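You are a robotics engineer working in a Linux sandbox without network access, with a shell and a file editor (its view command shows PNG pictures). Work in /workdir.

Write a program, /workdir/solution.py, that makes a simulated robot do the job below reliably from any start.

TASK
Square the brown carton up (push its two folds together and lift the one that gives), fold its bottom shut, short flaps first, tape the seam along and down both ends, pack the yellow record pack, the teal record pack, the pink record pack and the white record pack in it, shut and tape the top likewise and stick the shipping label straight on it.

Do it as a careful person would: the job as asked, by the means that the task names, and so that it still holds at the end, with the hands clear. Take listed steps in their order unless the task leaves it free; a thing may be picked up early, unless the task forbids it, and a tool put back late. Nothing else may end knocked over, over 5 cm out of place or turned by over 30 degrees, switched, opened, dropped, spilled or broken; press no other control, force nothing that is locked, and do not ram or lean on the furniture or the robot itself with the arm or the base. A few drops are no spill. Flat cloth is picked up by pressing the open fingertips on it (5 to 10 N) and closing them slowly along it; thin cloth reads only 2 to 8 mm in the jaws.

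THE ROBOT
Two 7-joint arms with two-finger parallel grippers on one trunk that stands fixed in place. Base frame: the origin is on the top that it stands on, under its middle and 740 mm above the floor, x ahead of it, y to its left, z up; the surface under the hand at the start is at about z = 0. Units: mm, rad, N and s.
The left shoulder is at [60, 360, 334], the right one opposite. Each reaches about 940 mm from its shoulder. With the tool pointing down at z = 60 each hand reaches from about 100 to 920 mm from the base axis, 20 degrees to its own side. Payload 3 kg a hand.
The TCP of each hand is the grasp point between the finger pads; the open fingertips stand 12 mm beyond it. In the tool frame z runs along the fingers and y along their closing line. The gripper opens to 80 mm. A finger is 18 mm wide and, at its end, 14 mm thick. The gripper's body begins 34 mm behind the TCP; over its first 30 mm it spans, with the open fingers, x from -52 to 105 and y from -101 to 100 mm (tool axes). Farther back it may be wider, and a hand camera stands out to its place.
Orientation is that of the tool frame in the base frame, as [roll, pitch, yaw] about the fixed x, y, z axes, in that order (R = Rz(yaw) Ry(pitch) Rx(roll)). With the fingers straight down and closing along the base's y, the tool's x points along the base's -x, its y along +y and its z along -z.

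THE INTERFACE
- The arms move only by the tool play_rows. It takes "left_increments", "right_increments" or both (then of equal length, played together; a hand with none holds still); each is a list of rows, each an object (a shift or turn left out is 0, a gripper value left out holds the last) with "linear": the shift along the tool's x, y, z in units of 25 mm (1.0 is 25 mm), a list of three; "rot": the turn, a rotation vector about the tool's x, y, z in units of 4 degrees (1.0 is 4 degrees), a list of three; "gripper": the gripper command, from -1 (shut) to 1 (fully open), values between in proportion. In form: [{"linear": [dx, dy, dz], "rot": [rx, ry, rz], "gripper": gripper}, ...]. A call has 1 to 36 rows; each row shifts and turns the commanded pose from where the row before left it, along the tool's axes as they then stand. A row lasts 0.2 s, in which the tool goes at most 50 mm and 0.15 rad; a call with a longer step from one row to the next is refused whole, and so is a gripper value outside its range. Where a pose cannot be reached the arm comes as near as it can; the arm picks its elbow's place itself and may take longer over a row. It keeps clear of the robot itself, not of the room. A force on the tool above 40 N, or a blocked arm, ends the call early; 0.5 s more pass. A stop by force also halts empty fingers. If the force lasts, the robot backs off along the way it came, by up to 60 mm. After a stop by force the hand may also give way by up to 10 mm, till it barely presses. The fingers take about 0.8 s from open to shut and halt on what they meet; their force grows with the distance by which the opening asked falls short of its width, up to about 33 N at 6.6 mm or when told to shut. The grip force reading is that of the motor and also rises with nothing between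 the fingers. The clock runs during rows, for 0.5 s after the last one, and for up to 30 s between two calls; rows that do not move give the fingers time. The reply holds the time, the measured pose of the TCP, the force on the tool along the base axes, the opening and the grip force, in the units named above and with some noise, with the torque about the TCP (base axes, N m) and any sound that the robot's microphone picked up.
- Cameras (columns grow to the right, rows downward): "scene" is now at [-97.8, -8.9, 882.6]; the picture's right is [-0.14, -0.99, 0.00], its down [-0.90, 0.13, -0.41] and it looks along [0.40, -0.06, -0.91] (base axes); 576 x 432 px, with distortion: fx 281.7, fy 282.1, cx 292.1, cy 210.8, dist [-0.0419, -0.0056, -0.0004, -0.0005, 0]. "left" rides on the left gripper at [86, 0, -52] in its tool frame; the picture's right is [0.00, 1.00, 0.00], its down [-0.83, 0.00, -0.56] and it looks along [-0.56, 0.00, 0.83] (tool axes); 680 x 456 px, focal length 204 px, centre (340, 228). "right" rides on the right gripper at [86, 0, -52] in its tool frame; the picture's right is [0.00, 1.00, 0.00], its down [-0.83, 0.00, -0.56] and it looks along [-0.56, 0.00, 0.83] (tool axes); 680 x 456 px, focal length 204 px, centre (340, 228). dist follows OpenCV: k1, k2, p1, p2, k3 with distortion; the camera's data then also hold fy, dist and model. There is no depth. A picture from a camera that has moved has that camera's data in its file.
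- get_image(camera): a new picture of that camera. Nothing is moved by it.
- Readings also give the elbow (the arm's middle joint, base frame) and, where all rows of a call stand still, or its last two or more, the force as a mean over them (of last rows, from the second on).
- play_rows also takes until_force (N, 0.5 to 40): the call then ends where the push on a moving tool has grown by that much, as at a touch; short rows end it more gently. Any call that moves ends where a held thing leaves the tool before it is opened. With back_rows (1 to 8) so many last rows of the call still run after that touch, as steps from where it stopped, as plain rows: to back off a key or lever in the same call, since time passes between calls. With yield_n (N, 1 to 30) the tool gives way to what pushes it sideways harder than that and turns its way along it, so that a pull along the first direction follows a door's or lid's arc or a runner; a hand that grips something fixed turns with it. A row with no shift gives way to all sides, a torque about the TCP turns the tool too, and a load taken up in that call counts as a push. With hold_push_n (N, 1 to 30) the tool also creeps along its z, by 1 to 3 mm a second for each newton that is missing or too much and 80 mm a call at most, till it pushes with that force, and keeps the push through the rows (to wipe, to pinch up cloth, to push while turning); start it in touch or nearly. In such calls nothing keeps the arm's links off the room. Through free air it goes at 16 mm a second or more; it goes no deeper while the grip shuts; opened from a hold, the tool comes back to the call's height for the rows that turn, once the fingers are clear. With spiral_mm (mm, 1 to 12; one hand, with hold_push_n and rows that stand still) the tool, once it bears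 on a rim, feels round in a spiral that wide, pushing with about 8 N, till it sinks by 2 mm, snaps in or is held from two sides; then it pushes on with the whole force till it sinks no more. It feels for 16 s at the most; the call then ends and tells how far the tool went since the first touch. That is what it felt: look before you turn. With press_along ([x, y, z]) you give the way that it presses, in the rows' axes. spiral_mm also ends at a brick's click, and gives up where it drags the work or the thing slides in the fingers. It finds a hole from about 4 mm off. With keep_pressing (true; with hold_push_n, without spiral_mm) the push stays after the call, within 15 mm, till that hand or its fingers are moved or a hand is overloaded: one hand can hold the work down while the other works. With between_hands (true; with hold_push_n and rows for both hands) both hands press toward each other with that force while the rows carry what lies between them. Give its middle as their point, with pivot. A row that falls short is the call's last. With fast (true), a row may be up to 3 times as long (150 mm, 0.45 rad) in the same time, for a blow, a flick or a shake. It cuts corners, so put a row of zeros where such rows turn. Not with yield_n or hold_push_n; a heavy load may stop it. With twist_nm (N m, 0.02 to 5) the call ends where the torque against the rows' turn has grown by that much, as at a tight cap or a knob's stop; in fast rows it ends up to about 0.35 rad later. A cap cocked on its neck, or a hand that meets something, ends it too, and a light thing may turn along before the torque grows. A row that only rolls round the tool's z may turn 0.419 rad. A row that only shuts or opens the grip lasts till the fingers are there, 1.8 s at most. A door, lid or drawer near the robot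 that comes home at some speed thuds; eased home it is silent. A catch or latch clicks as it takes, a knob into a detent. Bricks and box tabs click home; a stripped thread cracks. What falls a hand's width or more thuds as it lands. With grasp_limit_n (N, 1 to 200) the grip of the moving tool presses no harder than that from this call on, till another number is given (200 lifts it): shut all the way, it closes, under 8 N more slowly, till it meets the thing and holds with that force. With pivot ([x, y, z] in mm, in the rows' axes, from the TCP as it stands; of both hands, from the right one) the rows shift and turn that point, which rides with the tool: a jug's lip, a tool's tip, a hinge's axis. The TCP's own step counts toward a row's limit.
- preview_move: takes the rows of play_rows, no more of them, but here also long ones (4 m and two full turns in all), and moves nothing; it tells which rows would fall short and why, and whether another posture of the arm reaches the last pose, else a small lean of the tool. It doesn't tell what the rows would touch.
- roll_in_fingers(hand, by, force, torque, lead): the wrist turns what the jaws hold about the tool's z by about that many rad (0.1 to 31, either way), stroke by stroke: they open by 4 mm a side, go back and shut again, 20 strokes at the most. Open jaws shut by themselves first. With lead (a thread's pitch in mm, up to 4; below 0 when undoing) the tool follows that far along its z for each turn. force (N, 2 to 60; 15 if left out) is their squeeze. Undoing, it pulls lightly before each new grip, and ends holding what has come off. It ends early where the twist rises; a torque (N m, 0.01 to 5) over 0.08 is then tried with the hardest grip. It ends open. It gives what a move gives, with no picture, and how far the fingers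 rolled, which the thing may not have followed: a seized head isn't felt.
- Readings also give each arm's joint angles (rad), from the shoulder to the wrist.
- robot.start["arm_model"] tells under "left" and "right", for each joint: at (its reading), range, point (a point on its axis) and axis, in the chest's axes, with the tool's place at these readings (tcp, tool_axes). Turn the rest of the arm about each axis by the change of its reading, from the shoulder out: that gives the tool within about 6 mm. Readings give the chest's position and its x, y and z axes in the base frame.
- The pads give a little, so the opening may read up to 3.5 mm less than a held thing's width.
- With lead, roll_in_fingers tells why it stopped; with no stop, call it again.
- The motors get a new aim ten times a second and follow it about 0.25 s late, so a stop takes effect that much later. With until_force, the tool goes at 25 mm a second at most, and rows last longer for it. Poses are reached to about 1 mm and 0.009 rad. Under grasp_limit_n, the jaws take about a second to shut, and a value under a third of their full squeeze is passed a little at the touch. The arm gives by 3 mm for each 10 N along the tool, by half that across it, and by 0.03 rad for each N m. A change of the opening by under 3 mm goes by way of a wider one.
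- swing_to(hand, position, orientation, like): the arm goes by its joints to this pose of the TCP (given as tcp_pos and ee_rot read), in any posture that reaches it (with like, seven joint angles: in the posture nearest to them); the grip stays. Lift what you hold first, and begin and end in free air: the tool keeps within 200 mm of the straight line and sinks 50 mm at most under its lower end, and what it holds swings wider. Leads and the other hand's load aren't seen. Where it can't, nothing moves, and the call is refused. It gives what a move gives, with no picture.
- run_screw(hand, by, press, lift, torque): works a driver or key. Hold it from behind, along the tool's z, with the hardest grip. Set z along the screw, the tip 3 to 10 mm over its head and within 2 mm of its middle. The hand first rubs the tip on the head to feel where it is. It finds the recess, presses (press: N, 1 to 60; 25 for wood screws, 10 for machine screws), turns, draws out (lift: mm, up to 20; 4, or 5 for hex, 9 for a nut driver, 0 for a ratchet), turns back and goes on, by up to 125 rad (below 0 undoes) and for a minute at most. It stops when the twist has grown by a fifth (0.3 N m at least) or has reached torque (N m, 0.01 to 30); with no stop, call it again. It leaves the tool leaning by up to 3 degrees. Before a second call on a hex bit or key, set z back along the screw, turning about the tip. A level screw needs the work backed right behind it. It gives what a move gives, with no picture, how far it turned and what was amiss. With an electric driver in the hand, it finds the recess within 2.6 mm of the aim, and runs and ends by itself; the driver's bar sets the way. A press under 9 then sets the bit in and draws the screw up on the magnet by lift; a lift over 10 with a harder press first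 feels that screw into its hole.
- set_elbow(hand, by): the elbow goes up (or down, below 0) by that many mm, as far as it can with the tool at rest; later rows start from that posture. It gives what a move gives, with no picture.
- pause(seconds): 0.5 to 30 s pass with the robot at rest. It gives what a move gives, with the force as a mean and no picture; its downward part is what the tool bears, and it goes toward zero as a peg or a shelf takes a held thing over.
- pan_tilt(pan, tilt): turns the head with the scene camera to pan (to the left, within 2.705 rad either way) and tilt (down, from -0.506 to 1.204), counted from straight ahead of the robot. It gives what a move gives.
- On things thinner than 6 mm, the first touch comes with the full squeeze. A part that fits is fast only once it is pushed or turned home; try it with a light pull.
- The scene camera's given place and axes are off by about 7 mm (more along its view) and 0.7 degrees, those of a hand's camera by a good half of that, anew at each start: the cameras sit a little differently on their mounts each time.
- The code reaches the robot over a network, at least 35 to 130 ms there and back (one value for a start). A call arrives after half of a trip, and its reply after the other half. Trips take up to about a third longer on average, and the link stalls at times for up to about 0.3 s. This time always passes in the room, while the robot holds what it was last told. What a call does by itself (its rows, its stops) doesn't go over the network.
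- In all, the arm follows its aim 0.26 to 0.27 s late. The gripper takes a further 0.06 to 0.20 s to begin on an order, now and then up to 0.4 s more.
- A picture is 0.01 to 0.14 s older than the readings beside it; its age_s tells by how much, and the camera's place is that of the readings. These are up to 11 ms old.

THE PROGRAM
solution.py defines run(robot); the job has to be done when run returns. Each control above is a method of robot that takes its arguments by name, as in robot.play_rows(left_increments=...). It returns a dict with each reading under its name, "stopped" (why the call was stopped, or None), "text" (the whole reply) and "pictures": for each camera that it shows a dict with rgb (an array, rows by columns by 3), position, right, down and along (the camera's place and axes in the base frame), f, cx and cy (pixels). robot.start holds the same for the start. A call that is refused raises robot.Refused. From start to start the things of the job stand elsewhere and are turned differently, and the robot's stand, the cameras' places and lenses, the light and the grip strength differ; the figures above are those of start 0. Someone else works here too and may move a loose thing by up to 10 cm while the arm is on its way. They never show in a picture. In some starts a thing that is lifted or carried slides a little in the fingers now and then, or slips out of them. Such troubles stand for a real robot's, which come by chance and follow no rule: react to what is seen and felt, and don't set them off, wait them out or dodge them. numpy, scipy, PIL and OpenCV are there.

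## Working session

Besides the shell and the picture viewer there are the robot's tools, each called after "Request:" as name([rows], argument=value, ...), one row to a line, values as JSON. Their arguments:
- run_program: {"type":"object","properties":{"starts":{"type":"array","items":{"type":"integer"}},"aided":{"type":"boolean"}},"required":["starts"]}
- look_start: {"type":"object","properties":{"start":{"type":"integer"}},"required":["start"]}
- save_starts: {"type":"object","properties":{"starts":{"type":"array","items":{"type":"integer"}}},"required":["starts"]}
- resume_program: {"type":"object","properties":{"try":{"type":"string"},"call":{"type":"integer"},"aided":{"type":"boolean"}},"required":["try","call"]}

Start 0 reads:
time_s: 0.0
left_tcp_pos: [455.4, 167.0, 411.6]
left_ee_rot: [3.141, 0.0, -3.141]
left_ft_force: [0.0, -0.4, 0.1]
left_wrist_torque: [0.0, 0.02, 0.0]
left_width: 80.0
left_grasp_force: 0.1
left_joint angles: [0.208, -0.384, 0.215, 2.257, 0.084, 1.262, 0.382]
left_elbow: [16.3, 353.3, 654.4]
right_tcp_pos: [515.9, -282.2, 364.1]
right_ee_rot: [3.142, 0.0, 3.142]
right_ft_force: [0.3, 0.3, 0.9]
right_wrist_torque: [0.01, -0.01, 0.02]
right_width: 80.0
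right_grasp_force: 0.0
right_joint angles: [0.079, -0.281, 0.084, 2.292, 0.026, 1.131, 0.148]
right_elbow: [50.9, -353.8, 660.3]
chest position: [-0.0, -0.2, 334.1]
chest axes: [[1.0, 0.0, 0.0], [0.0, 1.0, 0.0], [0.0, 0.0, 1.0]]
head pan, tilt: [-0.143, 1.152]
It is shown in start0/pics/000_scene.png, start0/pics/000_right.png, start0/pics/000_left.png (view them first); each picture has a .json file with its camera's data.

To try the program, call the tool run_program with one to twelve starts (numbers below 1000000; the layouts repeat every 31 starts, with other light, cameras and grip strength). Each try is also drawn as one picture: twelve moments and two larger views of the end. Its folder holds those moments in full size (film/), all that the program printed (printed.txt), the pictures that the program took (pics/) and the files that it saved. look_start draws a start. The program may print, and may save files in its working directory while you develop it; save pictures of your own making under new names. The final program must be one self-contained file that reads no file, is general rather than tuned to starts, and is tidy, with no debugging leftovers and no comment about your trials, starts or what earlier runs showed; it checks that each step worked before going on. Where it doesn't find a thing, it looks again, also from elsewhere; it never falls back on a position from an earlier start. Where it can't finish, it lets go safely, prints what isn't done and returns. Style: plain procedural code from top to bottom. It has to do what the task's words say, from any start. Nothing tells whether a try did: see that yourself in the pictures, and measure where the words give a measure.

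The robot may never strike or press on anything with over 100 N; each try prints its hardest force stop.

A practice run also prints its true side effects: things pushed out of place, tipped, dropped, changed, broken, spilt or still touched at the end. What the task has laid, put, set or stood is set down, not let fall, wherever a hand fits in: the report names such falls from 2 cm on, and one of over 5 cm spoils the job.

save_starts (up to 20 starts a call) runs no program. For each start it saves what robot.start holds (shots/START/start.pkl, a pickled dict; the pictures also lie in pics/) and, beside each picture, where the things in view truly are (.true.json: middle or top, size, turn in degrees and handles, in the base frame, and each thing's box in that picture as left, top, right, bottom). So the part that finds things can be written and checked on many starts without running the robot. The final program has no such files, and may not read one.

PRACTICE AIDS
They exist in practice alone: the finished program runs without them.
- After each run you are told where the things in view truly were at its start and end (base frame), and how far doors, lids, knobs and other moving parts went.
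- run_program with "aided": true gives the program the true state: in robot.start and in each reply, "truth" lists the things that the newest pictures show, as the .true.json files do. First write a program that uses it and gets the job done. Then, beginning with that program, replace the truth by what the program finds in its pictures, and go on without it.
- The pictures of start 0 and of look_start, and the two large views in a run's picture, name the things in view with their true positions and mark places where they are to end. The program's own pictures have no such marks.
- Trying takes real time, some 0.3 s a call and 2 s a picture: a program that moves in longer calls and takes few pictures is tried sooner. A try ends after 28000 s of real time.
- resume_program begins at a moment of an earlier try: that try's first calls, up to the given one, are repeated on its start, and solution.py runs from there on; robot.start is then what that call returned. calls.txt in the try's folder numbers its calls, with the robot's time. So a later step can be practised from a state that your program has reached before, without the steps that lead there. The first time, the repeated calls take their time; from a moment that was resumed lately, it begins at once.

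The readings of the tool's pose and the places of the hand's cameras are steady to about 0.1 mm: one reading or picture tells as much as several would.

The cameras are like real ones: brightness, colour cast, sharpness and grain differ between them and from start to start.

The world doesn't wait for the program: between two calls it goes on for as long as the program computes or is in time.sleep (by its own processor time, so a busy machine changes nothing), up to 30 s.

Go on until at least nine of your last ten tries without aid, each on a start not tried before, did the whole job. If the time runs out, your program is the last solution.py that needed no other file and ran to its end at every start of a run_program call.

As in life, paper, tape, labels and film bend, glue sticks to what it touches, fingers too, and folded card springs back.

```bash
cd /workdir; ls -laR . | head -50; nproc; free -g; python3 -V
```

```text
.:
total 16
drwxr-xr-x  4 agent agent 4096 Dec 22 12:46 .
drwxr-xr-x 22 root  root  4096 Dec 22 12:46 ..
drwxr-xr-x  2 agent agent 4096 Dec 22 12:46 pics
drwxr-xr-x  3 agent agent 4096 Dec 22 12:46 start0

./pics:
total 8
drwxr-xr-x 2 agent agent 4096 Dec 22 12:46 .
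drwxr-xr-x 4 agent agent 4096 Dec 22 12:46 ..

./start0:
total 12
drwxr-xr-x 3 agent agent 4096 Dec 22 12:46 .
drwxr-xr-x 4 agent agent 4096 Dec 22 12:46 ..
drwxr-xr-x 2 agent agent 4096 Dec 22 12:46 pics

./start0/pics:
total 1032
drwxr-xr-x 2 agent agent   4096 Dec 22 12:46 .
drwxr-xr-x 3 agent agent   4096 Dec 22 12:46 ..
-rw-r--r-- 1 agent agent    192 Jan  1  1970 000_left.json
-rw-r--r-- 1 agent agent 346953 Jan  1  1970 000_left.png
-rw-r--r-- 1 agent agent    194 Jan  1  1970 000_right.json
-rw-r--r-- 1 agent agent 356335 Jan  1  1970 000_right.png
-rw-r--r-- 1 agent agent    276 Jan  1  1970 000_scene.json
-rw-r--r-- 1 agent agent 328191 Jan  1  1970 000_scene.png
2
               total        used        free      shared  buff/cache   available
Mem:               3           0           3           0           0           3
Swap:              0           0           0
Python 3.13.15
```

View /workdir/start0/pics/000_scene.png

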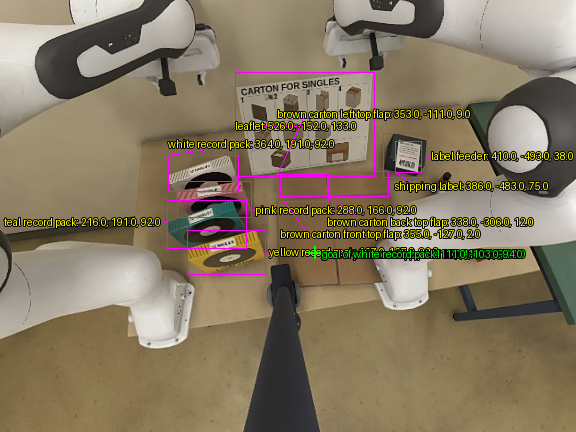

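View /workdir/start0/pics/000_right.png

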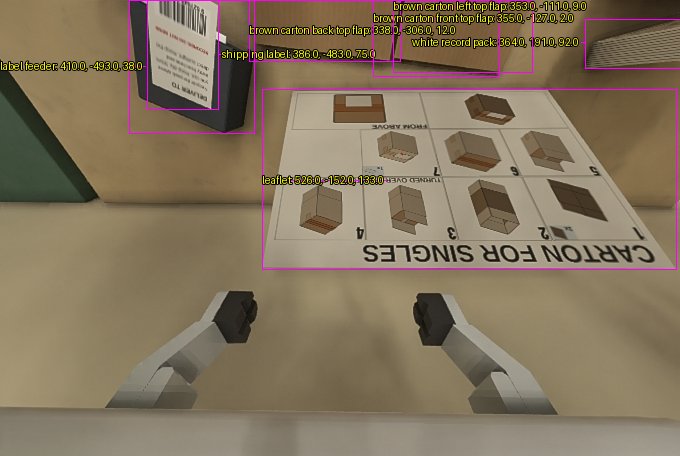

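View /workdir/start0/pics/000_left.png

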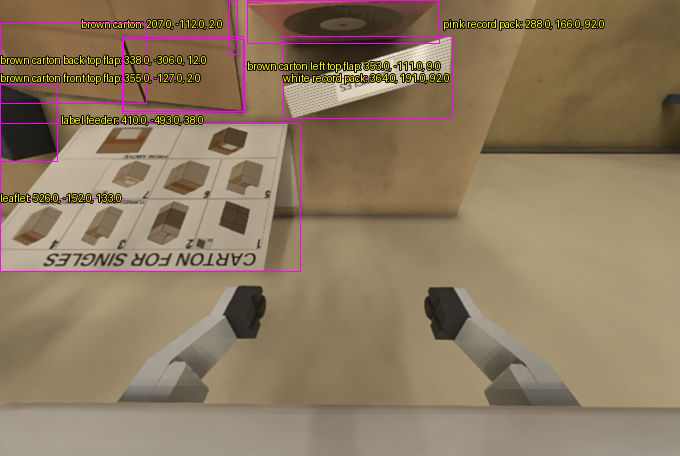

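Request:
save_starts(starts=[0,1,2,3,4,5,6,7,8,9,10,11,12,13,14,15,16,17,18,19])

```text
shots/0: start.pkl, pics/000_scene.true.json, pics/000_right.true.json, pics/000_left.true.json
shots/1: start.pkl, pics/000_scene.true.json, pics/000_right.true.json, pics/000_left.true.json
shots/2: start.pkl, pics/000_scene.true.json, pics/000_right.true.json, pics/000_left.true.json
shots/3: start.pkl, pics/000_scene.true.json, pics/000_right.true.json, pics/000_left.true.json
shots/4: start.pkl, pics/000_scene.true.json, pics/000_right.true.json, pics/000_left.true.json
shots/5: start.pkl, pics/000_scene.true.json, pics/000_right.true.json, pics/000_left.true.json
shots/6: start.pkl, pics/000_scene.true.json, pics/000_right.true.json, pics/000_left.true.json
shots/7: start.pkl, pics/000_scene.true.json, pics/000_right.true.json, pics/000_left.true.json
shots/8: start.pkl, pics/000_scene.true.json, pics/000_right.true.json, pics/000_left.true.json
shots/9: start.pkl, pics/000_scene.true.json, pics/000_right.true.json, pics/000_left.true.json
shots/10: start.pkl, pics/000_scene.true.json, pics/000_right.true.json, pics/000_left.true.json
shots/11: start.pkl, pics/000_scene.true.json, pics/000_right.true.json, pics/000_left.true.json
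shots/12: start.pkl, pics/000_scene.true.json, pics/000_right.true.json, pics/000_left.true.json
shots/13: start.pkl, pics/000_scene.true.json, pics/000_right.true.json, pics/000_left.true.json
shots/14: start.pkl, pics/000_scene.true.json, pics/000_right.true.json, pics/000_left.true.json
shots/15: start.pkl, pics/000_scene.true.json, pics/000_right.true.json, pics/000_left.true.json
shots/16: start.pkl, pics/000_scene.true.json, pics/000_right.true.json, pics/000_left.true.json
shots/17: start.pkl, pics/000_scene.true.json, pics/000_right.true.json, pics/000_left.true.json
shots/18: start.pkl, pics/000_scene.true.json, pics/000_right.true.json, pics/000_left.true.json
shots/19: start.pkl, pics/000_scene.true.json, pics/000_right.true.json, pics/000_left.true.json
```

```bash
cd /workdir; cat start0/pics/*.json; pip list 2>/dev/null
```

```text
{"position": [369.6, 167.3, 463.0], "right": [0.0024, 1.0, 0.0001], "down": [0.8268, -0.002, 0.5624], "along": [0.5624, -0.0013, -0.8268], "f": 204.3, "cx": 340.0, "cy": 228.0, "age_s": 0.026}{"position": [429.0, -282.4, 416.3], "right": [0.0025, 1.0, -0.0001], "down": [0.8265, -0.002, 0.5629], "along": [0.5629, -0.0015, -0.8265], "f": 204.3, "cx": 340.0, "cy": 228.0, "age_s": 0.028}{"position": [-97.8, -8.9, 882.6], "right": [-0.1428, -0.9897, 0.0], "down": [-0.9039, 0.1304, -0.4075], "along": [0.4033, -0.0582, -0.9132], "f": 281.7, "cx": 292.1, "cy": 210.8, "fy": 282.1, "dist": [-0.0419, -0.0056, -0.0004, -0.0005, 0], "model": "radial", "age_s": 0.015}
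```

```bash
cd /workdir; ls shots/0/pics; cat shots/0/pics/000_scene.true.json; echo; cat shots/0/pics/000_right.true.json; echo; cat shots/0/pics/000_left.true.json; python3 -c "
import pickle
d=pickle.load(open('shots/0/start.pkl','rb'))
for k,v in d.items():
    if k=='pictures':
        for c,p in v.items(): print(c,{a:(b if a!='rgb' else b.shape) for a,b in p.items()})
    else: print(k,v)
"; python3 -c "
import pkgutil
print([m.name for m in pkgutil.iter_modules() if m.ispkg])"
```

```text
000_left.json
000_left.png
000_left.true.json
000_right.json
000_right.png
000_right.true.json
000_scene.json
000_scene.png
000_scene.true.json
{"time_s": 0.0, "things": [{"name": "brown carton", "centre": [207.0, -112.0, 2.0], "size": [210.0, 206.0, 4.0], "yaw": -96.0, "tilt": 0, "foot_top_z": [0.0, 4.0]}, {"name": "yellow record pack", "centre": [127.0, 137.0, 92.0], "size": [184.0, 32.0, 184.0], "yaw": -82.0, "tilt": 0, "foot_top_z": [0.0, 184.0], "box": [187, 230, 265, 274]}, {"name": "brown carton inside", "top": [111.0, -103.0, 94.0], "size": [198.0, 168.0], "yaw": -96.0}, {"name": "teal record pack", "centre": [216.0, 191.0, 92.0], "size": [184.0, 32.0, 184.0], "yaw": -76.0, "tilt": 0, "foot_top_z": [0.0, 184.0], "box": [167, 200, 246, 248]}, {"name": "pink record pack", "centre": [288.0, 166.0, 92.0], "size": [184.0, 32.0, 184.0], "yaw": -89.0, "tilt": 0, "foot_top_z": [0.0, 184.0], "box": [177, 181, 251, 217]}, {"name": "white record pack", "centre": [364.0, 191.0, 92.0], "size": [184.0, 32.0, 184.0], "yaw": -76.0, "tilt": 0, "foot_top_z": [0.0, 184.0], "box": [168, 155, 238, 191]}, {"name": "shipping label", "centre": [386.0, -483.0, 75.0], "size": [76.0, 114.0, 0.0], "yaw": -113.0, "tilt": 0, "foot_top_z": [75.0, 76.0], "box": [395, 141, 421, 172]}, {"name": "leaflet",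 "centre": [526.0, -152.0, 133.0], "size": [420.0, 193.0, 265.0], "yaw": -89.0, "tilt": 0, "foot_top_z": [0.0, 265.0], "box": [235, 72, 374, 176]}, {"name": "brown carton back top flap", "centre": [338.0, -306.0, 12.0], "handles": [[375.0, -309.0, 12.0]], "moves": "turns", "axis": [0.1, 1.0, 0.0], "pivot": [293.0, -301.0, 12.0], "now": 0.0, "shut_open": [90.0, 0.0], "box": [327, 171, 388, 196]}, {"name": "label feeder", "centre": [410.0, -493.0, 38.0], "size": [120.0, 118.0, 75.0], "yaw": -113.0, "tilt": 0, "foot_top_z": [0.0, 75.0], "box": [383, 133, 427, 177]}, {"name": "brown carton front top flap", "centre": [355.0, -127.0, 2.0], "handles": [[392.0, -130.0, 2.0]], "moves": "turns", "axis": [-0.1, -1.0, 0.0], "pivot": [310.0, -122.0, 2.0], "now": 0.0, "shut_open": [90.0, 0.0], "box": [280, 174, 329, 196]}, {"name": "brown carton left top flap", "centre": [353.0, -111.0, 9.0], "handles": [[390.0, -115.0, 9.0]], "moves": "turns", "axis": [0.1, 0.99, -0.03], "pivot": [307.0, -107.0, 9.0], "now": 0.0, "shut_open": [90.0, 0.0], "box": [277, 174, 328, 201]}]}
{"time_s": 0.0, "things": [{"name": "brown carton", "centre": [207.0, -112.0, 2.0], "size": [210.0, 206.0, 4.0], "yaw": -96.0, "tilt": 0, "foot_top_z": [0.0, 4.0]}, {"name": "yellow record pack", "centre": [127.0, 137.0, 92.0], "size": [184.0, 32.0, 184.0], "yaw": -82.0, "tilt": 0, "foot_top_z": [0.0, 184.0]}, {"name": "brown carton inside", "top": [111.0, -103.0, 94.0], "size": [198.0, 168.0], "yaw": -96.0}, {"name": "teal record pack", "centre": [216.0, 191.0, 92.0], "size": [184.0, 32.0, 184.0], "yaw": -76.0, "tilt": 0, "foot_top_z": [0.0, 184.0]}, {"name": "pink record pack", "centre": [288.0, 166.0, 92.0], "size": [184.0, 32.0, 184.0], "yaw": -89.0, "tilt": 0, "foot_top_z": [0.0, 184.0]}, {"name": "white record pack",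 "centre": [364.0, 191.0, 92.0], "size": [184.0, 32.0, 184.0], "yaw": -76.0, "tilt": 0, "foot_top_z": [0.0, 184.0], "box": [585, 19, 680, 68]}, {"name": "shipping label", "centre": [386.0, -483.0, 75.0], "size": [76.0, 114.0, 0.0], "yaw": -113.0, "tilt": 0, "foot_top_z": [75.0, 76.0], "box": [147, 0, 218, 109]}, {"name": "leaflet", "centre": [526.0, -152.0, 133.0], "size": [420.0, 193.0, 265.0], "yaw": -89.0, "tilt": 0, "foot_top_z": [0.0, 265.0], "box": [262, 89, 676, 269]}, {"name": "brown carton back top flap", "centre": [338.0, -306.0, 12.0], "handles": [[375.0, -309.0, 12.0]], "moves": "turns", "axis": [0.1, 1.0, 0.0], "pivot": [293.0, -301.0, 12.0], "now": 0.0, "shut_open": [90.0, 0.0], "box": [249, 0, 400, 61]}, {"name": "label feeder", "centre": [410.0, -493.0, 38.0], "size": [120.0, 118.0, 75.0], "yaw": -113.0, "tilt": 0, "foot_top_z": [0.0, 75.0], "box": [129, 0, 254, 133]}, {"name": "brown carton front top flap", "centre": [355.0, -127.0, 2.0], "handles": [[392.0, -130.0, 2.0]], "moves": "turns", "axis": [-0.1, -1.0, 0.0], "pivot": [310.0, -122.0, 2.0], "now": 0.0, "shut_open": [90.0, 0.0], "box": [373, 0, 499, 76]}, {"name": "brown carton left top flap", "centre": [353.0, -111.0, 9.0], "handles": [[390.0, -115.0, 9.0]], "moves": "turns", "axis": [0.1, 0.99, -0.03], "pivot": [307.0, -107.0, 9.0], "now": 0.0, "shut_open": [90.0, 0.0], "box": [393, 0, 532, 72]}]}
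{"time_s": 0.0, "things": [{"name": "brown carton", "centre": [207.0, -112.0, 2.0], "size": [210.0, 206.0, 4.0], "yaw": -96.0, "tilt": 0, "foot_top_z": [0.0, 4.0], "box": [229, 0, 237, 54]}, {"name": "yellow record pack", "centre": [127.0, 137.0, 92.0], "size": [184.0, 32.0, 184.0], "yaw": -82.0, "tilt": 0, "foot_top_z": [0.0, 184.0]}, {"name": "brown carton inside", "top": [111.0, -103.0, 94.0], "size": [198.0, 168.0], "yaw": -96.0}, {"name": "teal record pack", "centre": [216.0, 191.0, 92.0], "size": [184.0, 32.0, 184.0], "yaw": -76.0, "tilt": 0, "foot_top_z": [0.0, 184.0]}, {"name": "pink record pack", "centre": [288.0, 166.0, 92.0], "size": [184.0, 32.0, 184.0], "yaw": -89.0, "tilt": 0, "foot_top_z": [0.0, 184.0], "box": [247, 0, 439, 43]}, {"name": "white record pack", "centre": [364.0, 191.0, 92.0], "size": [184.0, 32.0, 184.0], "yaw": -76.0, "tilt": 0, "foot_top_z": [0.0, 184.0], "box": [283, 36, 452, 118]}, {"name": "shipping label", "centre": [386.0, -483.0, 75.0], "size": [76.0, 114.0, 0.0], "yaw": -113.0, "tilt": 0, "foot_top_z": [75.0, 76.0]}, {"name": "leaflet", "centre": [526.0, -152.0, 133.0], "size": [420.0, 193.0, 265.0], "yaw": -89.0, "tilt": 0, "foot_top_z": [0.0, 265.0], "box": [0, 123, 300, 271]}, {"name": "brown carton back top flap", "centre": [338.0, -306.0, 12.0], "handles": [[375.0, -309.0, 12.0]], "moves": "turns", "axis": [0.1, 1.0, 0.0], "pivot": [293.0, -301.0, 12.0], "now": 0.0, "shut_open": [90.0, 0.0], "box": [0, 23, 146, 103]}, {"name": "label feeder", "centre": [410.0, -493.0, 38.0], "size": [120.0, 118.0, 75.0], "yaw": -113.0, "tilt": 0, "foot_top_z": [0.0, 75.0], "box": [0, 84, 57, 161]}, {"name": "brown carton front top flap", "centre": [355.0, -127.0, 2.0], "handles": [[392.0, -130.0, 2.0]], "moves": "turns", "axis": [-0.1, -1.0, 0.0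], "pivot": [310.0, -122.0, 2.0], "now": 0.0, "shut_open": [90.0, 0.0], "box": [122, 39, 244, 113]}, {"name": "brown carton left top flap", "centre": [353.0, -111.0, 9.0], "handles": [[390.0, -115.0, 9.0]], "moves": "turns", "axis": [0.1, 0.99, -0.03], "pivot": [307.0, -107.0, 9.0], "now": 0.0, "shut_open": [90.0, 0.0], "box": [123, 36, 243, 111]}]}stopped None
text time_s: 0.0
left_tcp_pos: [455.4, 167.0, 411.6]
left_ee_rot: [3.141, 0.0, -3.141]
left_ft_force: [0.0, -0.4, 0.1]
left_wrist_torque: [0.0, 0.02, 0.0]
left_width: 80.0
left_grasp_force: 0.1
left_joint angles: [0.208, -0.384, 0.215, 2.257, 0.084, 1.262, 0.382]
left_elbow: [16.3, 353.3, 654.4]
right_tcp_pos: [515.9, -282.2, 364.1]
right_ee_rot: [3.142, 0.0, 3.142]
right_ft_force: [0.3, 0.3, 0.9]
right_wrist_torque: [0.01, -0.01, 0.02]
right_width: 80.0
right_grasp_force: 0.0
right_joint angles: [0.079, -0.281, 0.084, 2.292, 0.026, 1.131, 0.148]
right_elbow: [50.9, -353.8, 660.3]
chest position: [-0.0, -0.2, 334.1]
chest axes: [[1.0, 0.0, 0.0], [0.0, 1.0, 0.0], [0.0, 0.0, 1.0]]
head pan, tilt: [-0.143, 1.152]
time_s 0.0
left_tcp_pos [455.4, 167.0, 411.6]
left_ee_rot [3.141, 0.0, -3.141]
left_ft_force [0.0, -0.4, 0.1]
left_wrist_torque [0.0, 0.02, 0.0]
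left_width 80.0
left_grasp_force 0.1
left_joint angles [0.208, -0.384, 0.215, 2.257, 0.084, 1.262, 0.382]
left_elbow [16.3, 353.3, 654.4]
right_tcp_pos [515.9, -282.2, 364.1]
right_ee_rot [3.142, 0.0, 3.142]
right_ft_force [0.3, 0.3, 0.9]
right_wrist_torque [0.01, -0.01, 0.02]
right_width 80.0
right_grasp_force 0.0
right_joint angles [0.079, -0.281, 0.084, 2.292, 0.026, 1.131, 0.148]
right_elbow [50.9, -353.8, 660.3]
chest position [-0.0, -0.2, 334.1]
chest axes [[1.0, 0.0, 0.0], [0.0, 1.0, 0.0], [0.0, 0.0, 1.0]]
head pan, tilt [-0.143, 1.152]
scene {'position': array([-97.8,  -8.9, 882.6]), 'right': array([-0.1428, -0.9897,  0.    ]), 'down': array([-0.9039,  0.1304, -0.4075]), 'along': array([ 0.4033, -0.0582, -0.9132]), 'f': 281.7, 'cx': 292.1, 'cy': 210.8, 'fy': 282.1, 'dist': array([-0.0419, -0.0056, -0.0004, -0.0005,  0.    ]), 'model': 'radial', 'age_s': 0.015, 'rgb': (432, 576, 3)}
right {'position': array([ 429. , -282.4,  416.3]), 'right': array([ 2.5e-03,  1.0e+00, -1.0e-04]), 'down': array([ 0.8265, -0.002 ,  0.5629]), 'along': array([ 0.5629, -0.0015, -0.8265]), 'f': 204.3, 'cx': 340.0, 'cy': 228.0, 'age_s': 0.028, 'rgb': (456, 680, 3)}
left {'position': array([369.6, 167.3, 463. ]), 'right': array([2.4e-03, 1.0e+00, 1.0e-04]), 'down': array([ 0.8268, -0.002 ,  0.5624]), 'along': array([ 0.5624, -0.0013, -0.8268]), 'f': 204.3, 'cx': 340.0, 'cy': 228.0, 'age_s': 0.026, 'rgb': (456, 680, 3)}
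arm_model {'left': {'at': [0.20822, -0.38415, 0.21398, 2.25741, 0.08378, 1.26135, 0.3817], 'range': [[-2.86234, 2.86234], [-1.72788, 1.72788], [-2.86234, 2.86234], [0.10472, 3.03687], [-2.86234, 2.86234], [-0.57596, 3.12414], [-3.64774, 2.07694]], 'point': [[60.0, 360.0, 0.0], [60.0, 360.0, 0.0], [-55.8, 384.5, 293.0], [13.7, 351.9, 323.2], [373.8, 199.9, 284.6], [373.8, 199.9, 284.6], [455.4, 167.2, 177.6]], 'axis': [[0.0, 0.0, -1.0], [0.2068, 0.9784, 0.0], [0.3666, -0.0775, -0.9272], [0.3948, 0.9153, 0.0796], [-0.884, 0.3547, 0.3046], [0.3724, 0.9281, 0.0], [0.0, 0.0, 1.0]], 'slides': [False, False, False, False, False, False, False], 'tcp': [455.4, 167.2, 77.6], 'tool_axes': [[-1.0, 0.0, 0.0], [0.0, 1.0, 0.0], [0.0, 0.0, -1.0]]}, 'right': {'at': [0.07802, -0.28082, 0.08447, 2.29127, 0.02583, 1.13028, 0.14818], 'range': [[-2.86234, 2.86234], [-1.72788, 1.72788], [-2.86234, 2.86234], [0.10472, 3.03687], [-2.86234, 2.86234], [-0.57596, 3.12414], [-3.64774, 2.07694]], 'point': [[60.0, -360.0, 0.0], [60.0, -360.0, 0.0], [-27.3, -366.8, 303.7], [50.9, -353.7, 326.4], [428.9, -295.2, 237.3], [428.9, -295.2, 237.3], [515.9, -282.2, 130.3]], 'axis': [[0.0, 0.0, 1.0], [-0.078, 0.997, 0.0], [-0.2764, -0.0216, 0.9608], [-0.1585, 0.9871, -0.0234], [0.8947, 0.1335, -0.4263], [-0.1477, 0.989, 0.0], [0.0, 0.0, -1.0]], 'slides': [False, False, False, False, False, False, False], 'tcp': [515.9, -282.2, 30.3], 'tool_axes': [[-1.0, -0.0001, 0.0], [-0.0001, 1.0, 0.0], [0.0, 0.0, -1.0]]}}
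['cv2', '__phello__', '_pyrepl', 'asyncio', 'collections', 'concurrent', 'ctypes', 'curses', 'dbm', 'email', 'encodings', 'ensurepip', 'html', 'http', 'idlelib', 'importlib', 'json', 'logging', 'multiprocessing', 'pathlib', 'pydoc_data', 're', 'sqlite3', 'sysconfig', 'test', 'tkinter', 'tomllib', 'turtledemo', 'unittest', 'urllib', 'venv', 'wsgiref', 'xml', 'xmlrpc', 'zipfile', 'zoneinfo', 'OpenGL', 'PIL', 'absl', 'etils', 'fsspec', 'glfw', 'importlib_resources', 'mujoco', 'numpy', 'scipy', 'zipp']
```

Request:
save_starts(starts=[20,21,22,23,24,25,26,27,28,29,30])

```text
shots/20: start.pkl, pics/000_scene.true.json, pics/000_right.true.json, pics/000_left.true.json
shots/21: start.pkl, pics/000_scene.true.json, pics/000_right.true.json, pics/000_left.true.json
shots/22: start.pkl, pics/000_scene.true.json, pics/000_right.true.json, pics/000_left.true.json
shots/23: start.pkl, pics/000_scene.true.json, pics/000_right.true.json, pics/000_left.true.json
shots/24: start.pkl, pics/000_scene.true.json, pics/000_right.true.json, pics/000_left.true.json
shots/25: start.pkl, pics/000_scene.true.json, pics/000_right.true.json, pics/000_left.true.json
shots/26: start.pkl, pics/000_scene.true.json, pics/000_right.true.json, pics/000_left.true.json
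shots/27: start.pkl, pics/000_scene.true.json, pics/000_right.true.json, pics/000_left.true.json
shots/28: start.pkl, pics/000_scene.true.json, pics/000_right.true.json, pics/000_left.true.json
shots/29: start.pkl, pics/000_scene.true.json, pics/000_right.true.json, pics/000_left.true.json
shots/30: start.pkl, pics/000_scene.true.json, pics/000_right.true.json, pics/000_left.true.json
```

```bash
cd /workdir; python3 -c "
import json,pickle
for s in range(31):
    print('---',s)
    th={}
    for c in ['scene','left','right']:
        for t in json.load(open(f'shots/{s}/pics/000_{c}.true.json'))['things']:
            th[t['name']]=t
    d=pickle.load(open(f'shots/{s}/start.pkl','rb'))
    print(d['left_tcp_pos'],d['right_tcp_pos'],d['head pan, tilt'],d['chest position'],d['scene']['position'])
    for n,t in th.items():
        if 'flap' in n: continue
        print('  ',n,t.get('centre',t.get('top')),t.get('size'),t.get('yaw'))
"
python3 -c "
from PIL import Image
for k in range(2):
    im=Image.new('RGB',(576*3,432*3))
    for i in range(9):
        im.paste(Image.open(f'/workdir/shots/{k*9+i}/pics/000_scene.png'),(576*(i%3),432*(i//3)))
    im.save(f'/tmp/m{k}.png')
"
```

```text
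--- 0Traceback (most recent call last):
  File "<string>", line 10, in <module>
    print(d['left_tcp_pos'],d['right_tcp_pos'],d['head pan, tilt'],d['chest position'],d['scene']['position'])
                                                                                       ~^^^^^^^^^
KeyError: 'scene'
```

View /tmp/m0.png

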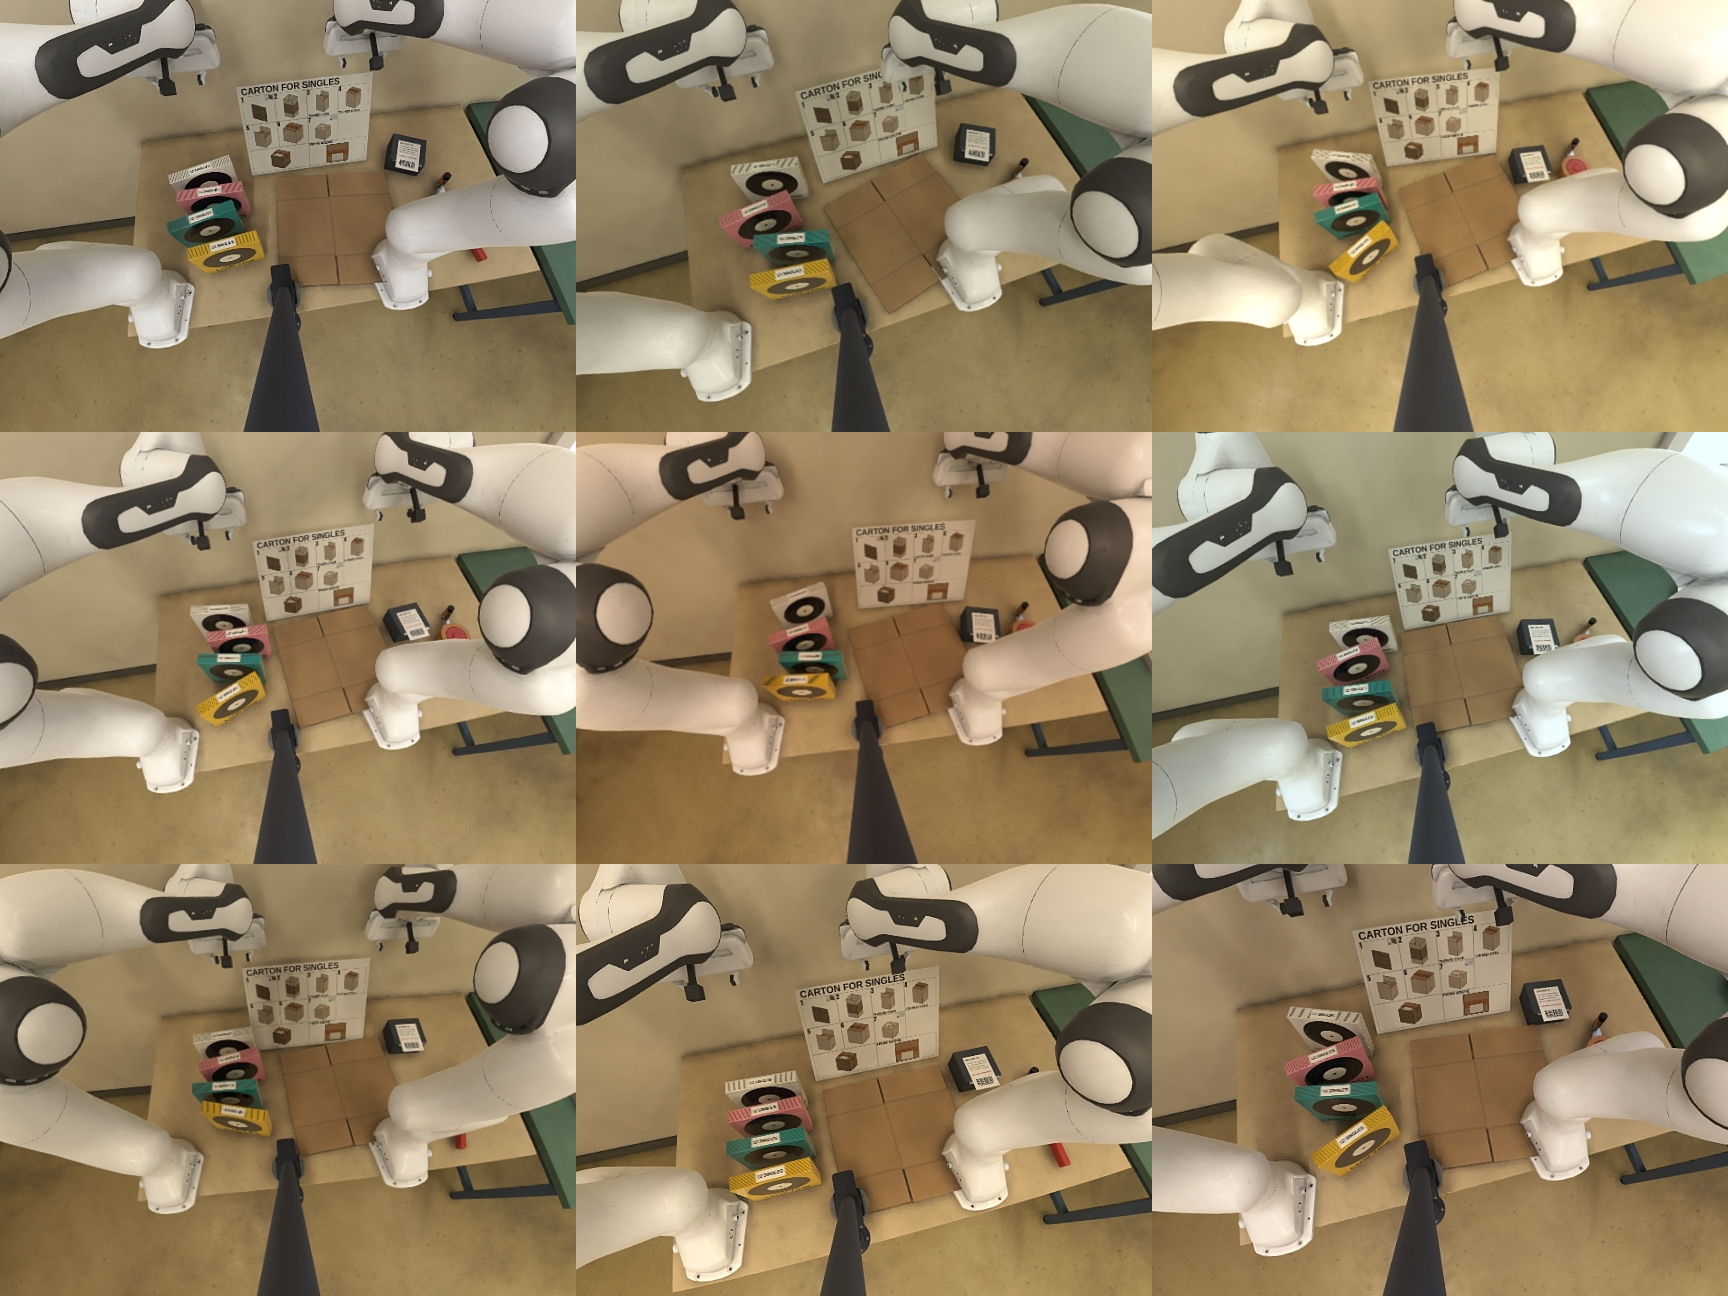

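```bash
cd /workdir; python3 -c "
import json,pickle
import collections
A=collections.defaultdict(list)
for s in range(31):
    th={}
    for c in ['scene','left','right']:
        for t in json.load(open(f'shots/{s}/pics/000_{c}.true.json'))['things']:
            th[t['name']]=t
    d=pickle.load(open(f'shots/{s}/start.pkl','rb'))
    print(s,d['left_tcp_pos'],d['right_tcp_pos'],d['head pan, tilt'],d['chest position'],d['pictures']['scene']['position'],d['pictures']['scene']['f'],d['pictures']['left']['f'], d['arm_model']['left']['point'][0])
    for n,t in th.items():
        if 'flap' in n: continue
        A[n].append((s,t.get('centre',t.get('top')),t.get('size'),t.get('yaw')))
for n in A:
    print(n)
    if 'record' in n and 'yellow' not in n and 'white' not in n: continue
    if 'inside' in n or 'shipping' in n: continue
    for a in A[n]: print('  ',*a)
print(d.keys())
"

```

```text
0 [455.4, 167.0, 411.6] [515.9, -282.2, 364.1] [-0.143, 1.152] [-0.0, -0.2, 334.1] [-97.8  -8.9 882.6] 281.7 204.3 [60.0, 360.0, 0.0]
1 [507.5, 100.2, 390.7] [418.8, -318.5, 359.6] [-0.316, 1.143] [0.1, 0.2, 334.0] [-99.8 -19.7 883. ] 307.8 204.3 [60.0, 360.0, 0.0]
2 [463.9, 141.8, 359.5] [460.7, -268.6, 390.3] [-0.244, 1.196] [0.0, -0.1, 333.8] [-102.5  -14.4  879.9] 268.9 204.3 [60.0, 360.0, 0.0]
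3 [473.8, 104.8, 403.7] [476.3, -397.7, 403.9] [-0.169, 1.122] [0.1, 0.0, 334.1] [-95.9 -11.  884.3] 265.3 204.3 [60.0, 360.0, 0.0]
4 [564.1, 248.0, 399.9] [573.2, -360.0, 389.6] [-0.127, 1.133] [-0.0, 0.0, 334.0] [-96.2  -8.3 883.7] 263.5 204.3 [60.0, 360.0, 0.0]
5 [439.8, 204.8, 424.2] [448.6, -253.5, 416.7] [-0.248, 1.082] [-0.1, -0.0, 334.0] [-93.9 -16.7 887. ] 268.7 204.3 [60.0, 360.0, 0.0]
6 [550.1, 103.1, 340.8] [571.5, -385.7, 326.1] [-0.098, 1.14] [0.2, 0.0, 333.9] [-96.5  -6.2 883.3] 263.8 204.3 [60.0, 360.0, 0.0]
7 [448.4, 184.9, 419.7] [474.7, -202.2, 374.3] [-0.234, 1.07] [0.1, 0.2, 334.2] [-92.9 -16.  887.9] 307.4 204.3 [60.0, 360.0, 0.0]
8 [547.9, 111.5, 395.9] [422.6, -238.3, 407.8] [-0.236, 1.173] [0.2, -0.1, 333.9] [-100.6  -14.3  881.1] 329.6 204.3 [60.0, 360.0, 0.0]
9 [561.5, 165.9, 352.7] [436.8, -211.1, 346.4] [-0.237, 1.152] [0.1, -0.1, 334.1] [-99.  -14.7 882.5] 278.4 204.3 [60.0, 360.0, 0.0]
10 [562.2, 214.3, 336.7] [502.2, -296.0, 336.4] [-0.182, 1.168] [0.0, 0.1, 334.0] [-99.6 -11.1 881.5] 319.9 204.3 [60.0, 360.0, 0.0]
11 [483.6, 40.3, 409.4] [505.1, -410.1, 385.4] [-0.131, 1.127] [-0.1, 0.1, 333.9] [-95.8  -8.5 884.1] 269.5 204.3 [60.0, 360.0, 0.0]
12 [573.1, 179.1, 398.5] [573.2, -360.1, 389.4] [-0.201, 1.185] [0.0, 0.0, 334.2] [-101.2  -11.9  880.4] 271.2 204.3 [60.0, 360.0, 0.0]
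13 [585.4, 357.9, 332.0] [540.9, -159.3, 334.4] [-0.033, 1.145] [-0.1, -0.0, 334.0] [-95.7  -2.1 880.6] 304.3 204.3 [60.0, 360.0, 0.0]
14 [534.8, 165.1, 320.3] [463.3, -221.0, 414.3] [-0.155, 1.168] [-0.0, 0.1, 334.0] [-99.2  -9.6 881.5] 272.8 204.3 [60.0, 360.0, 0.0]
15 [568.3, 193.4, 367.4] [529.6, -348.7, 318.9] [-0.209, 1.159] [0.1, 0.1, 334.0] [-99.2 -13.  882.1] 312.9 204.3 [60.0, 360.0, 0.0]
16 [480.7, 265.2, 326.1] [463.0, -228.9, 319.8] [-0.215, 1.183] [0.1, -0.1, 334.0] [-101.2  -12.9  880.5] 314.7 204.3 [60.0, 360.0, 0.0]
17 [447.7, 186.7, 375.8] [468.9, -257.4, 400.7] [-0.052, 1.121] [0.2, 0.1, 334.0] [-94.8  -3.5 884.5] 265.2 204.3 [60.0, 360.0, 0.0]
18 [533.3, 170.7, 334.7] [463.5, -229.7, 363.3] [-0.195, 1.175] [-0.2, 0.1, 334.1] [-100.2  -11.8  881.1] 301.8 204.3 [60.0, 360.0, 0.0]
19 [506.7, 180.9, 327.2] [446.3, -190.5, 409.7] [-0.098, 1.136] [0.0, -0.0, 333.9] [-96.2  -6.2 883.5] 295.5 204.3 [60.0, 360.0, 0.0]
20 [550.0, 163.9, 370.0] [468.3, -233.0, 347.3] [-0.094, 1.147] [-0.0, -0.1, 334.0] [-92.9  -6.4 873.6] 270.8 204.3 [60.0, 360.0, 0.0]
21 [556.9, 57.0, 338.4] [505.4, -445.1, 334.2] [-0.276, 1.147] [-0.0, 0.0, 334.1] [-99.2 -17.3 882.8] 296.7 204.3 [60.0, 360.0, 0.0]
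22 [482.9, 47.7, 383.0] [492.7, -451.0, 353.7] [-0.147, 1.154] [-0.0, 0.2, 333.9] [-98.   -9.2 882.4] 283.7 204.3 [60.0, 360.0, 0.0]
23 [475.9, 95.1, 362.7] [386.5, -383.4, 361.1] [-0.267, 1.122] [0.1, 0.2, 333.9] [-97.3 -17.2 884.3] 268.4 204.3 [60.0, 360.0, 0.0]
24 [472.6, 110.2, 402.7] [525.2, -226.3, 408.8] [-0.272, 1.19] [-0.1, -0.1, 334.0] [-102.5  -16.   880. ] 274.2 204.3 [60.0, 360.0, 0.0]
25 [513.4, 192.6, 386.2] [466.7, -236.0, 346.8] [-0.222, 1.107] [0.1, 0.0, 334.0] [-95.3 -14.6 885.3] 317.3 204.3 [60.0, 360.0, 0.0]
26 [448.6, 185.4, 417.6] [511.8, -231.3, 387.0] [-0.241, 1.152] [0.0, 0.1, 334.1] [-99.1 -14.9 882.5] 317.5 204.3 [60.0, 360.0, 0.0]
27 [512.4, 144.2, 387.8] [579.8, -262.6, 418.9] [-0.202, 1.175] [0.1, 0.1, 334.0] [-99.1 -12.5 878. ] 305.9 204.3 [60.0, 360.0, 0.0]
28 [456.9, 162.8, 366.6] [479.0, -293.4, 342.7] [-0.187, 1.155] [-0.1, -0.1, 333.9] [-98.6 -11.6 882.2] 266.0 204.3 [60.0, 360.0, 0.0]
29 [564.5, 139.0, 369.3] [507.9, -289.0, 345.3] [-0.236, 1.166] [0.0, -0.0, 334.0] [-100.2  -14.4  881.5] 284.7 204.3 [60.0, 360.0, 0.0]
30 [551.9, 215.8, 386.4] [436.5, -211.7, 381.3] [-0.108, 1.15] [-0.0, 0.0, 334.1] [-97.4  -6.8 882.6] 283.2 204.3 [60.0, 360.0, 0.0]
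brown carton
   0 [207.0, -112.0, 2.0] [210.0, 206.0, 4.0] -96.0
   5 [248.0, -71.0, 2.0] [210.0, 206.0, 4.0] -92.0
   23 [235.0, -171.0, 2.0] [210.0, 206.0, 4.0] -92.0
   28 [214.0, -90.0, 2.0] [210.0, 206.0, 4.0] -90.0
yellow record pack
   0 [127.0, 137.0, 92.0] [184.0, 32.0, 184.0] -82.0
   1 [120.0, 104.0, 92.0] [184.0, 32.0, 184.0] -96.0
   2 [118.0, 156.0, 92.0] [184.0, 32.0, 184.0] -60.0
   3 [125.0, 129.0, 92.0] [184.0, 32.0, 184.0] -67.0
   4 [137.0, 183.0, 92.0] [184.0, 32.0, 184.0] -95.0
   5 [101.0, 152.0, 92.0] [184.0, 32.0, 184.0] -84.0
   6 [145.0, 133.0, 92.0] [184.0, 32.0, 184.0] -105.0
   7 [89.0, 155.0, 92.0] [184.0, 32.0, 184.0] -88.0
   8 [103.0, 124.0, 92.0] [184.0, 32.0, 184.0] -67.0
   9 [113.0, 161.0, 92.0] [184.0, 32.0, 184.0] -91.0
   10 [110.0, 154.0, 92.0] [184.0, 32.0, 184.0] -97.0
   11 [151.0, 152.0, 92.0] [184.0, 32.0, 184.0] -97.0
   12 [82.0, 162.0, 92.0] [184.0, 32.0, 184.0] -92.0
   13 [126.0, 170.0, 92.0] [184.0, 32.0, 184.0] -70.0
   14 [107.0, 128.0, 92.0] [184.0, 32.0, 184.0] -63.0
   15 [124.0, 167.0, 92.0] [184.0, 32.0, 184.0] -89.0
   16 [118.0, 153.0, 92.0] [184.0, 32.0, 184.0] -67.0
   17 [132.0, 170.0, 92.0] [184.0, 32.0, 184.0] -100.0
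   18 [97.0, 125.0, 92.0] [184.0, 32.0, 184.0] -77.0
   19 [141.0, 177.0, 92.0] [184.0, 32.0, 184.0] -109.0
   20 [84.0, 123.0, 92.0] [184.0, 32.0, 184.0] -96.0
   21 [132.0, 146.0, 92.0] [184.0, 32.0, 184.0] -76.0
   22 [98.0, 80.0, 92.0] [184.0, 32.0, 184.0] -76.0
   23 [147.0, 86.0, 92.0] [184.0, 32.0, 184.0] -95.0
   24 [95.0, 145.0, 92.0] [184.0, 32.0, 184.0] -50.0
   25 [139.0, 155.0, 92.0] [184.0, 32.0, 184.0] -88.0
   26 [139.0, 155.0, 92.0] [184.0, 32.0, 184.0] -88.0
   27 [139.0, 155.0, 92.0] [184.0, 32.0, 184.0] -88.0
   28 [139.0, 155.0, 92.0] [184.0, 32.0, 184.0] -88.0
   29 [139.0, 155.0, 92.0] [184.0, 32.0, 184.0] -88.0
   30 [139.0, 155.0, 92.0] [184.0, 32.0, 184.0] -88.0
brown carton inside
teal record pack
pink record pack
white record pack
   0 [364.0, 191.0, 92.0] [184.0, 32.0, 184.0] -76.0
   1 [430.0, 108.0, 92.0] [184.0, 32.0, 184.0] -99.0
   2 [413.0, 176.0, 92.0] [184.0, 32.0, 184.0] -111.0
   3 [403.0, 140.0, 92.0] [184.0, 32.0, 184.0] -98.0
   4 [425.0, 173.0, 92.0] [184.0, 32.0, 184.0] -72.0
   5 [400.0, 133.0, 92.0] [184.0, 32.0, 184.0] -96.0
   6 [398.0, 167.0, 92.0] [184.0, 32.0, 184.0] -86.0
   7 [329.0, 159.0, 92.0] [184.0, 32.0, 184.0] -92.0
   8 [419.0, 151.0, 92.0] [184.0, 32.0, 184.0] -110.0
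   9 [426.0, 147.0, 92.0] [184.0, 32.0, 184.0] -63.0
   10 [417.0, 177.0, 92.0] [184.0, 32.0, 184.0] -80.0
   11 [431.0, 109.0, 92.0] [184.0, 32.0, 184.0] -98.0
   12 [401.0, 169.0, 92.0] [184.0, 32.0, 184.0] -82.0
   13 [404.0, 241.0, 92.0] [184.0, 32.0, 184.0] -80.0
   14 [423.0, 179.0, 92.0] [184.0, 32.0, 184.0] -83.0
   15 [418.0, 179.0, 92.0] [184.0, 32.0, 184.0] -106.0
   16 [403.0, 191.0, 92.0] [184.0, 32.0, 184.0] -107.0
   17 [415.0, 134.0, 92.0] [184.0, 32.0, 184.0] -121.0
   18 [423.0, 157.0, 92.0] [184.0, 32.0, 184.0] -84.0
   19 [408.0, 140.0, 92.0] [184.0, 32.0, 184.0] -79.0
   20 [408.0, 188.0, 92.0] [184.0, 32.0, 184.0] -109.0
   21 [406.0, 95.0, 92.0] [184.0, 32.0, 184.0] -75.0
   22 [399.0, 89.0, 92.0] [184.0, 32.0, 184.0] -72.0
   23 [401.0, 94.0, 92.0] [184.0, 32.0, 184.0] -84.0
   24 [404.0, 152.0, 92.0] [184.0, 32.0, 184.0] -100.0
   25 [379.0, 159.0, 92.0] [184.0, 32.0, 184.0] -92.0
   26 [379.0, 159.0, 92.0] [184.0, 32.0, 184.0] -92.0
   27 [379.0, 159.0, 92.0] [184.0, 32.0, 184.0] -92.0
   28 [379.0, 159.0, 92.0] [184.0, 32.0, 184.0] -92.0
   29 [379.0, 159.0, 92.0] [184.0, 32.0, 184.0] -92.0
   30 [379.0, 159.0, 92.0] [184.0, 32.0, 184.0] -92.0
shipping label
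leaflet
   0 [526.0, -152.0, 133.0] [420.0, 193.0, 265.0] -89.0
   1 [538.0, -239.0, 133.0] [420.0, 193.0, 265.0] -87.0
   2 [532.0, -158.0, 133.0] [420.0, 193.0, 265.0] -95.0
   3 [543.0, -209.0, 133.0] [420.0, 193.0, 265.0] -88.0
   4 [546.0, -234.0, 133.0] [420.0, 193.0, 265.0] -92.0
   5 [543.0, -207.0, 133.0] [420.0, 193.0, 265.0] -92.0
   6 [538.0, -122.0, 133.0] [420.0, 193.0, 265.0] -89.0
   7 [490.0, -180.0, 133.0] [420.0, 193.0, 265.0] -90.0
   8 [531.0, -171.0, 133.0] [420.0, 193.0, 265.0] -92.0
   9 [540.0, -175.0, 133.0] [420.0, 193.0, 265.0] -88.0
   10 [539.0, -156.0, 133.0] [420.0, 193.0, 265.0] -91.0
   11 [531.0, -242.0, 133.0] [420.0, 193.0, 265.0] -88.0
   12 [522.0, -262.0, 133.0] [420.0, 193.0, 265.0] -91.0
   13 [548.0, -107.0, 133.0] [420.0, 193.0, 265.0] -90.0
   14 [542.0, -182.0, 133.0] [420.0, 193.0, 265.0] -91.0
   15 [543.0, -181.0, 133.0] [420.0, 193.0, 265.0] -91.0
   16 [538.0, -216.0, 133.0] [420.0, 193.0, 265.0] -88.0
   17 [535.0, -206.0, 133.0] [420.0, 193.0, 265.0] -93.0
   18 [539.0, -162.0, 133.0] [420.0, 193.0, 265.0] -90.0
   19 [526.0, -206.0, 133.0] [420.0, 193.0, 265.0] -93.0
   20 [533.0, -168.0, 133.0] [420.0, 193.0, 265.0] -88.0
   21 [523.0, -235.0, 133.0] [420.0, 193.0, 265.0] -92.0
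   22 [537.0, -235.0, 133.0] [420.0, 193.0, 265.0] -91.0
   23 [544.0, -214.0, 133.0] [420.0, 193.0, 265.0] -88.0
   24 [540.0, -180.0, 133.0] [420.0, 193.0, 265.0] -90.0
   25 [540.0, -180.0, 133.0] [420.0, 193.0, 265.0] -90.0
   26 [540.0, -180.0, 133.0] [420.0, 193.0, 265.0] -90.0
   27 [540.0, -180.0, 133.0] [420.0, 193.0, 265.0] -90.0
   28 [540.0, -180.0, 133.0] [420.0, 193.0, 265.0] -90.0
   29 [540.0, -180.0, 133.0] [420.0, 193.0, 265.0] -90.0
   30 [540.0, -180.0, 133.0] [420.0, 193.0, 265.0] -90.0
label feeder
   0 [410.0, -493.0, 38.0] [120.0, 118.0, 75.0] -113.0
   1 [397.0, -561.0, 38.0] [120.0, 118.0, 75.0] -119.0
   2 [315.0, -447.0, 38.0] [120.0, 118.0, 75.0] -95.0
   3 [321.0, -514.0, 38.0] [120.0, 118.0, 75.0] -85.0
   6 [421.0, -480.0, 38.0] [120.0, 118.0, 75.0] -91.0
   8 [406.0, -476.0, 38.0] [120.0, 118.0, 75.0] -95.0
   9 [416.0, -494.0, 38.0] [120.0, 118.0, 75.0] -75.0
   10 [416.0, -485.0, 38.0] [120.0, 118.0, 75.0] -75.0
   11 [297.0, -498.0, 38.0] [120.0, 118.0, 75.0] -98.0
   12 [316.0, -447.0, 38.0] [120.0, 118.0, 75.0] -84.0
   13 [440.0, -431.0, 38.0] [120.0, 118.0, 75.0] -106.0
   15 [397.0, -500.0, 38.0] [120.0, 118.0, 75.0] -75.0
   16 [283.0, -452.0, 38.0] [120.0, 118.0, 75.0] -68.0
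   17 [399.0, -508.0, 38.0] [120.0, 118.0, 75.0] -90.0
   18 [388.0, -470.0, 38.0] [120.0, 118.0, 75.0] -93.0
   20 [437.0, -492.0, 38.0] [120.0, 118.0, 75.0] -109.0
   21 [394.0, -545.0, 38.0] [120.0, 118.0, 75.0] -109.0
   22 [412.0, -530.0, 38.0] [120.0, 118.0, 75.0] -99.0
   23 [412.0, -552.0, 38.0] [120.0, 118.0, 75.0] -70.0
   25 [350.0, -470.0, 38.0] [120.0, 118.0, 75.0] -90.0
   28 [350.0, -470.0, 38.0] [120.0, 118.0, 75.0] -90.0
   29 [350.0, -470.0, 38.0] [120.0, 118.0, 75.0] -90.0
   30 [350.0, -470.0, 38.0] [120.0, 118.0, 75.0] -90.0
brown carton back wall
   1 [228.0, -332.0, 12.0] None None
   9 [234.0, -256.0, 12.0] None None
   10 [229.0, -314.0, 12.0] None None
   16 [182.0, -254.0, 12.0] None None
   20 [210.0, -292.0, 12.0] None None
   23 [228.0, -351.0, 12.0] None None
   25 [214.0, -270.0, 12.0] None None
   28 [214.0, -270.0, 12.0] None None
   29 [214.0, -270.0, 12.0] None None
   30 [214.0, -270.0, 12.0] None None
brown carton left wall
   9 [233.0, -61.0, 9.0] None None
   18 [230.0, -122.0, 9.0] None None
   20 [212.0, -97.0, 9.0] None None
   23 [236.0, -156.0, 9.0] None None
dict_keys(['stopped', 'text', 'time_s', 'left_tcp_pos', 'left_ee_rot', 'left_ft_force', 'left_wrist_torque', 'left_width', 'left_grasp_force', 'left_joint angles', 'left_elbow', 'right_tcp_pos', 'right_ee_rot', 'right_ft_force', 'right_wrist_torque', 'right_width', 'right_grasp_force', 'right_joint angles', 'right_elbow', 'chest position', 'chest axes', 'head pan, tilt', 'pictures', 'arm_model'])
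```

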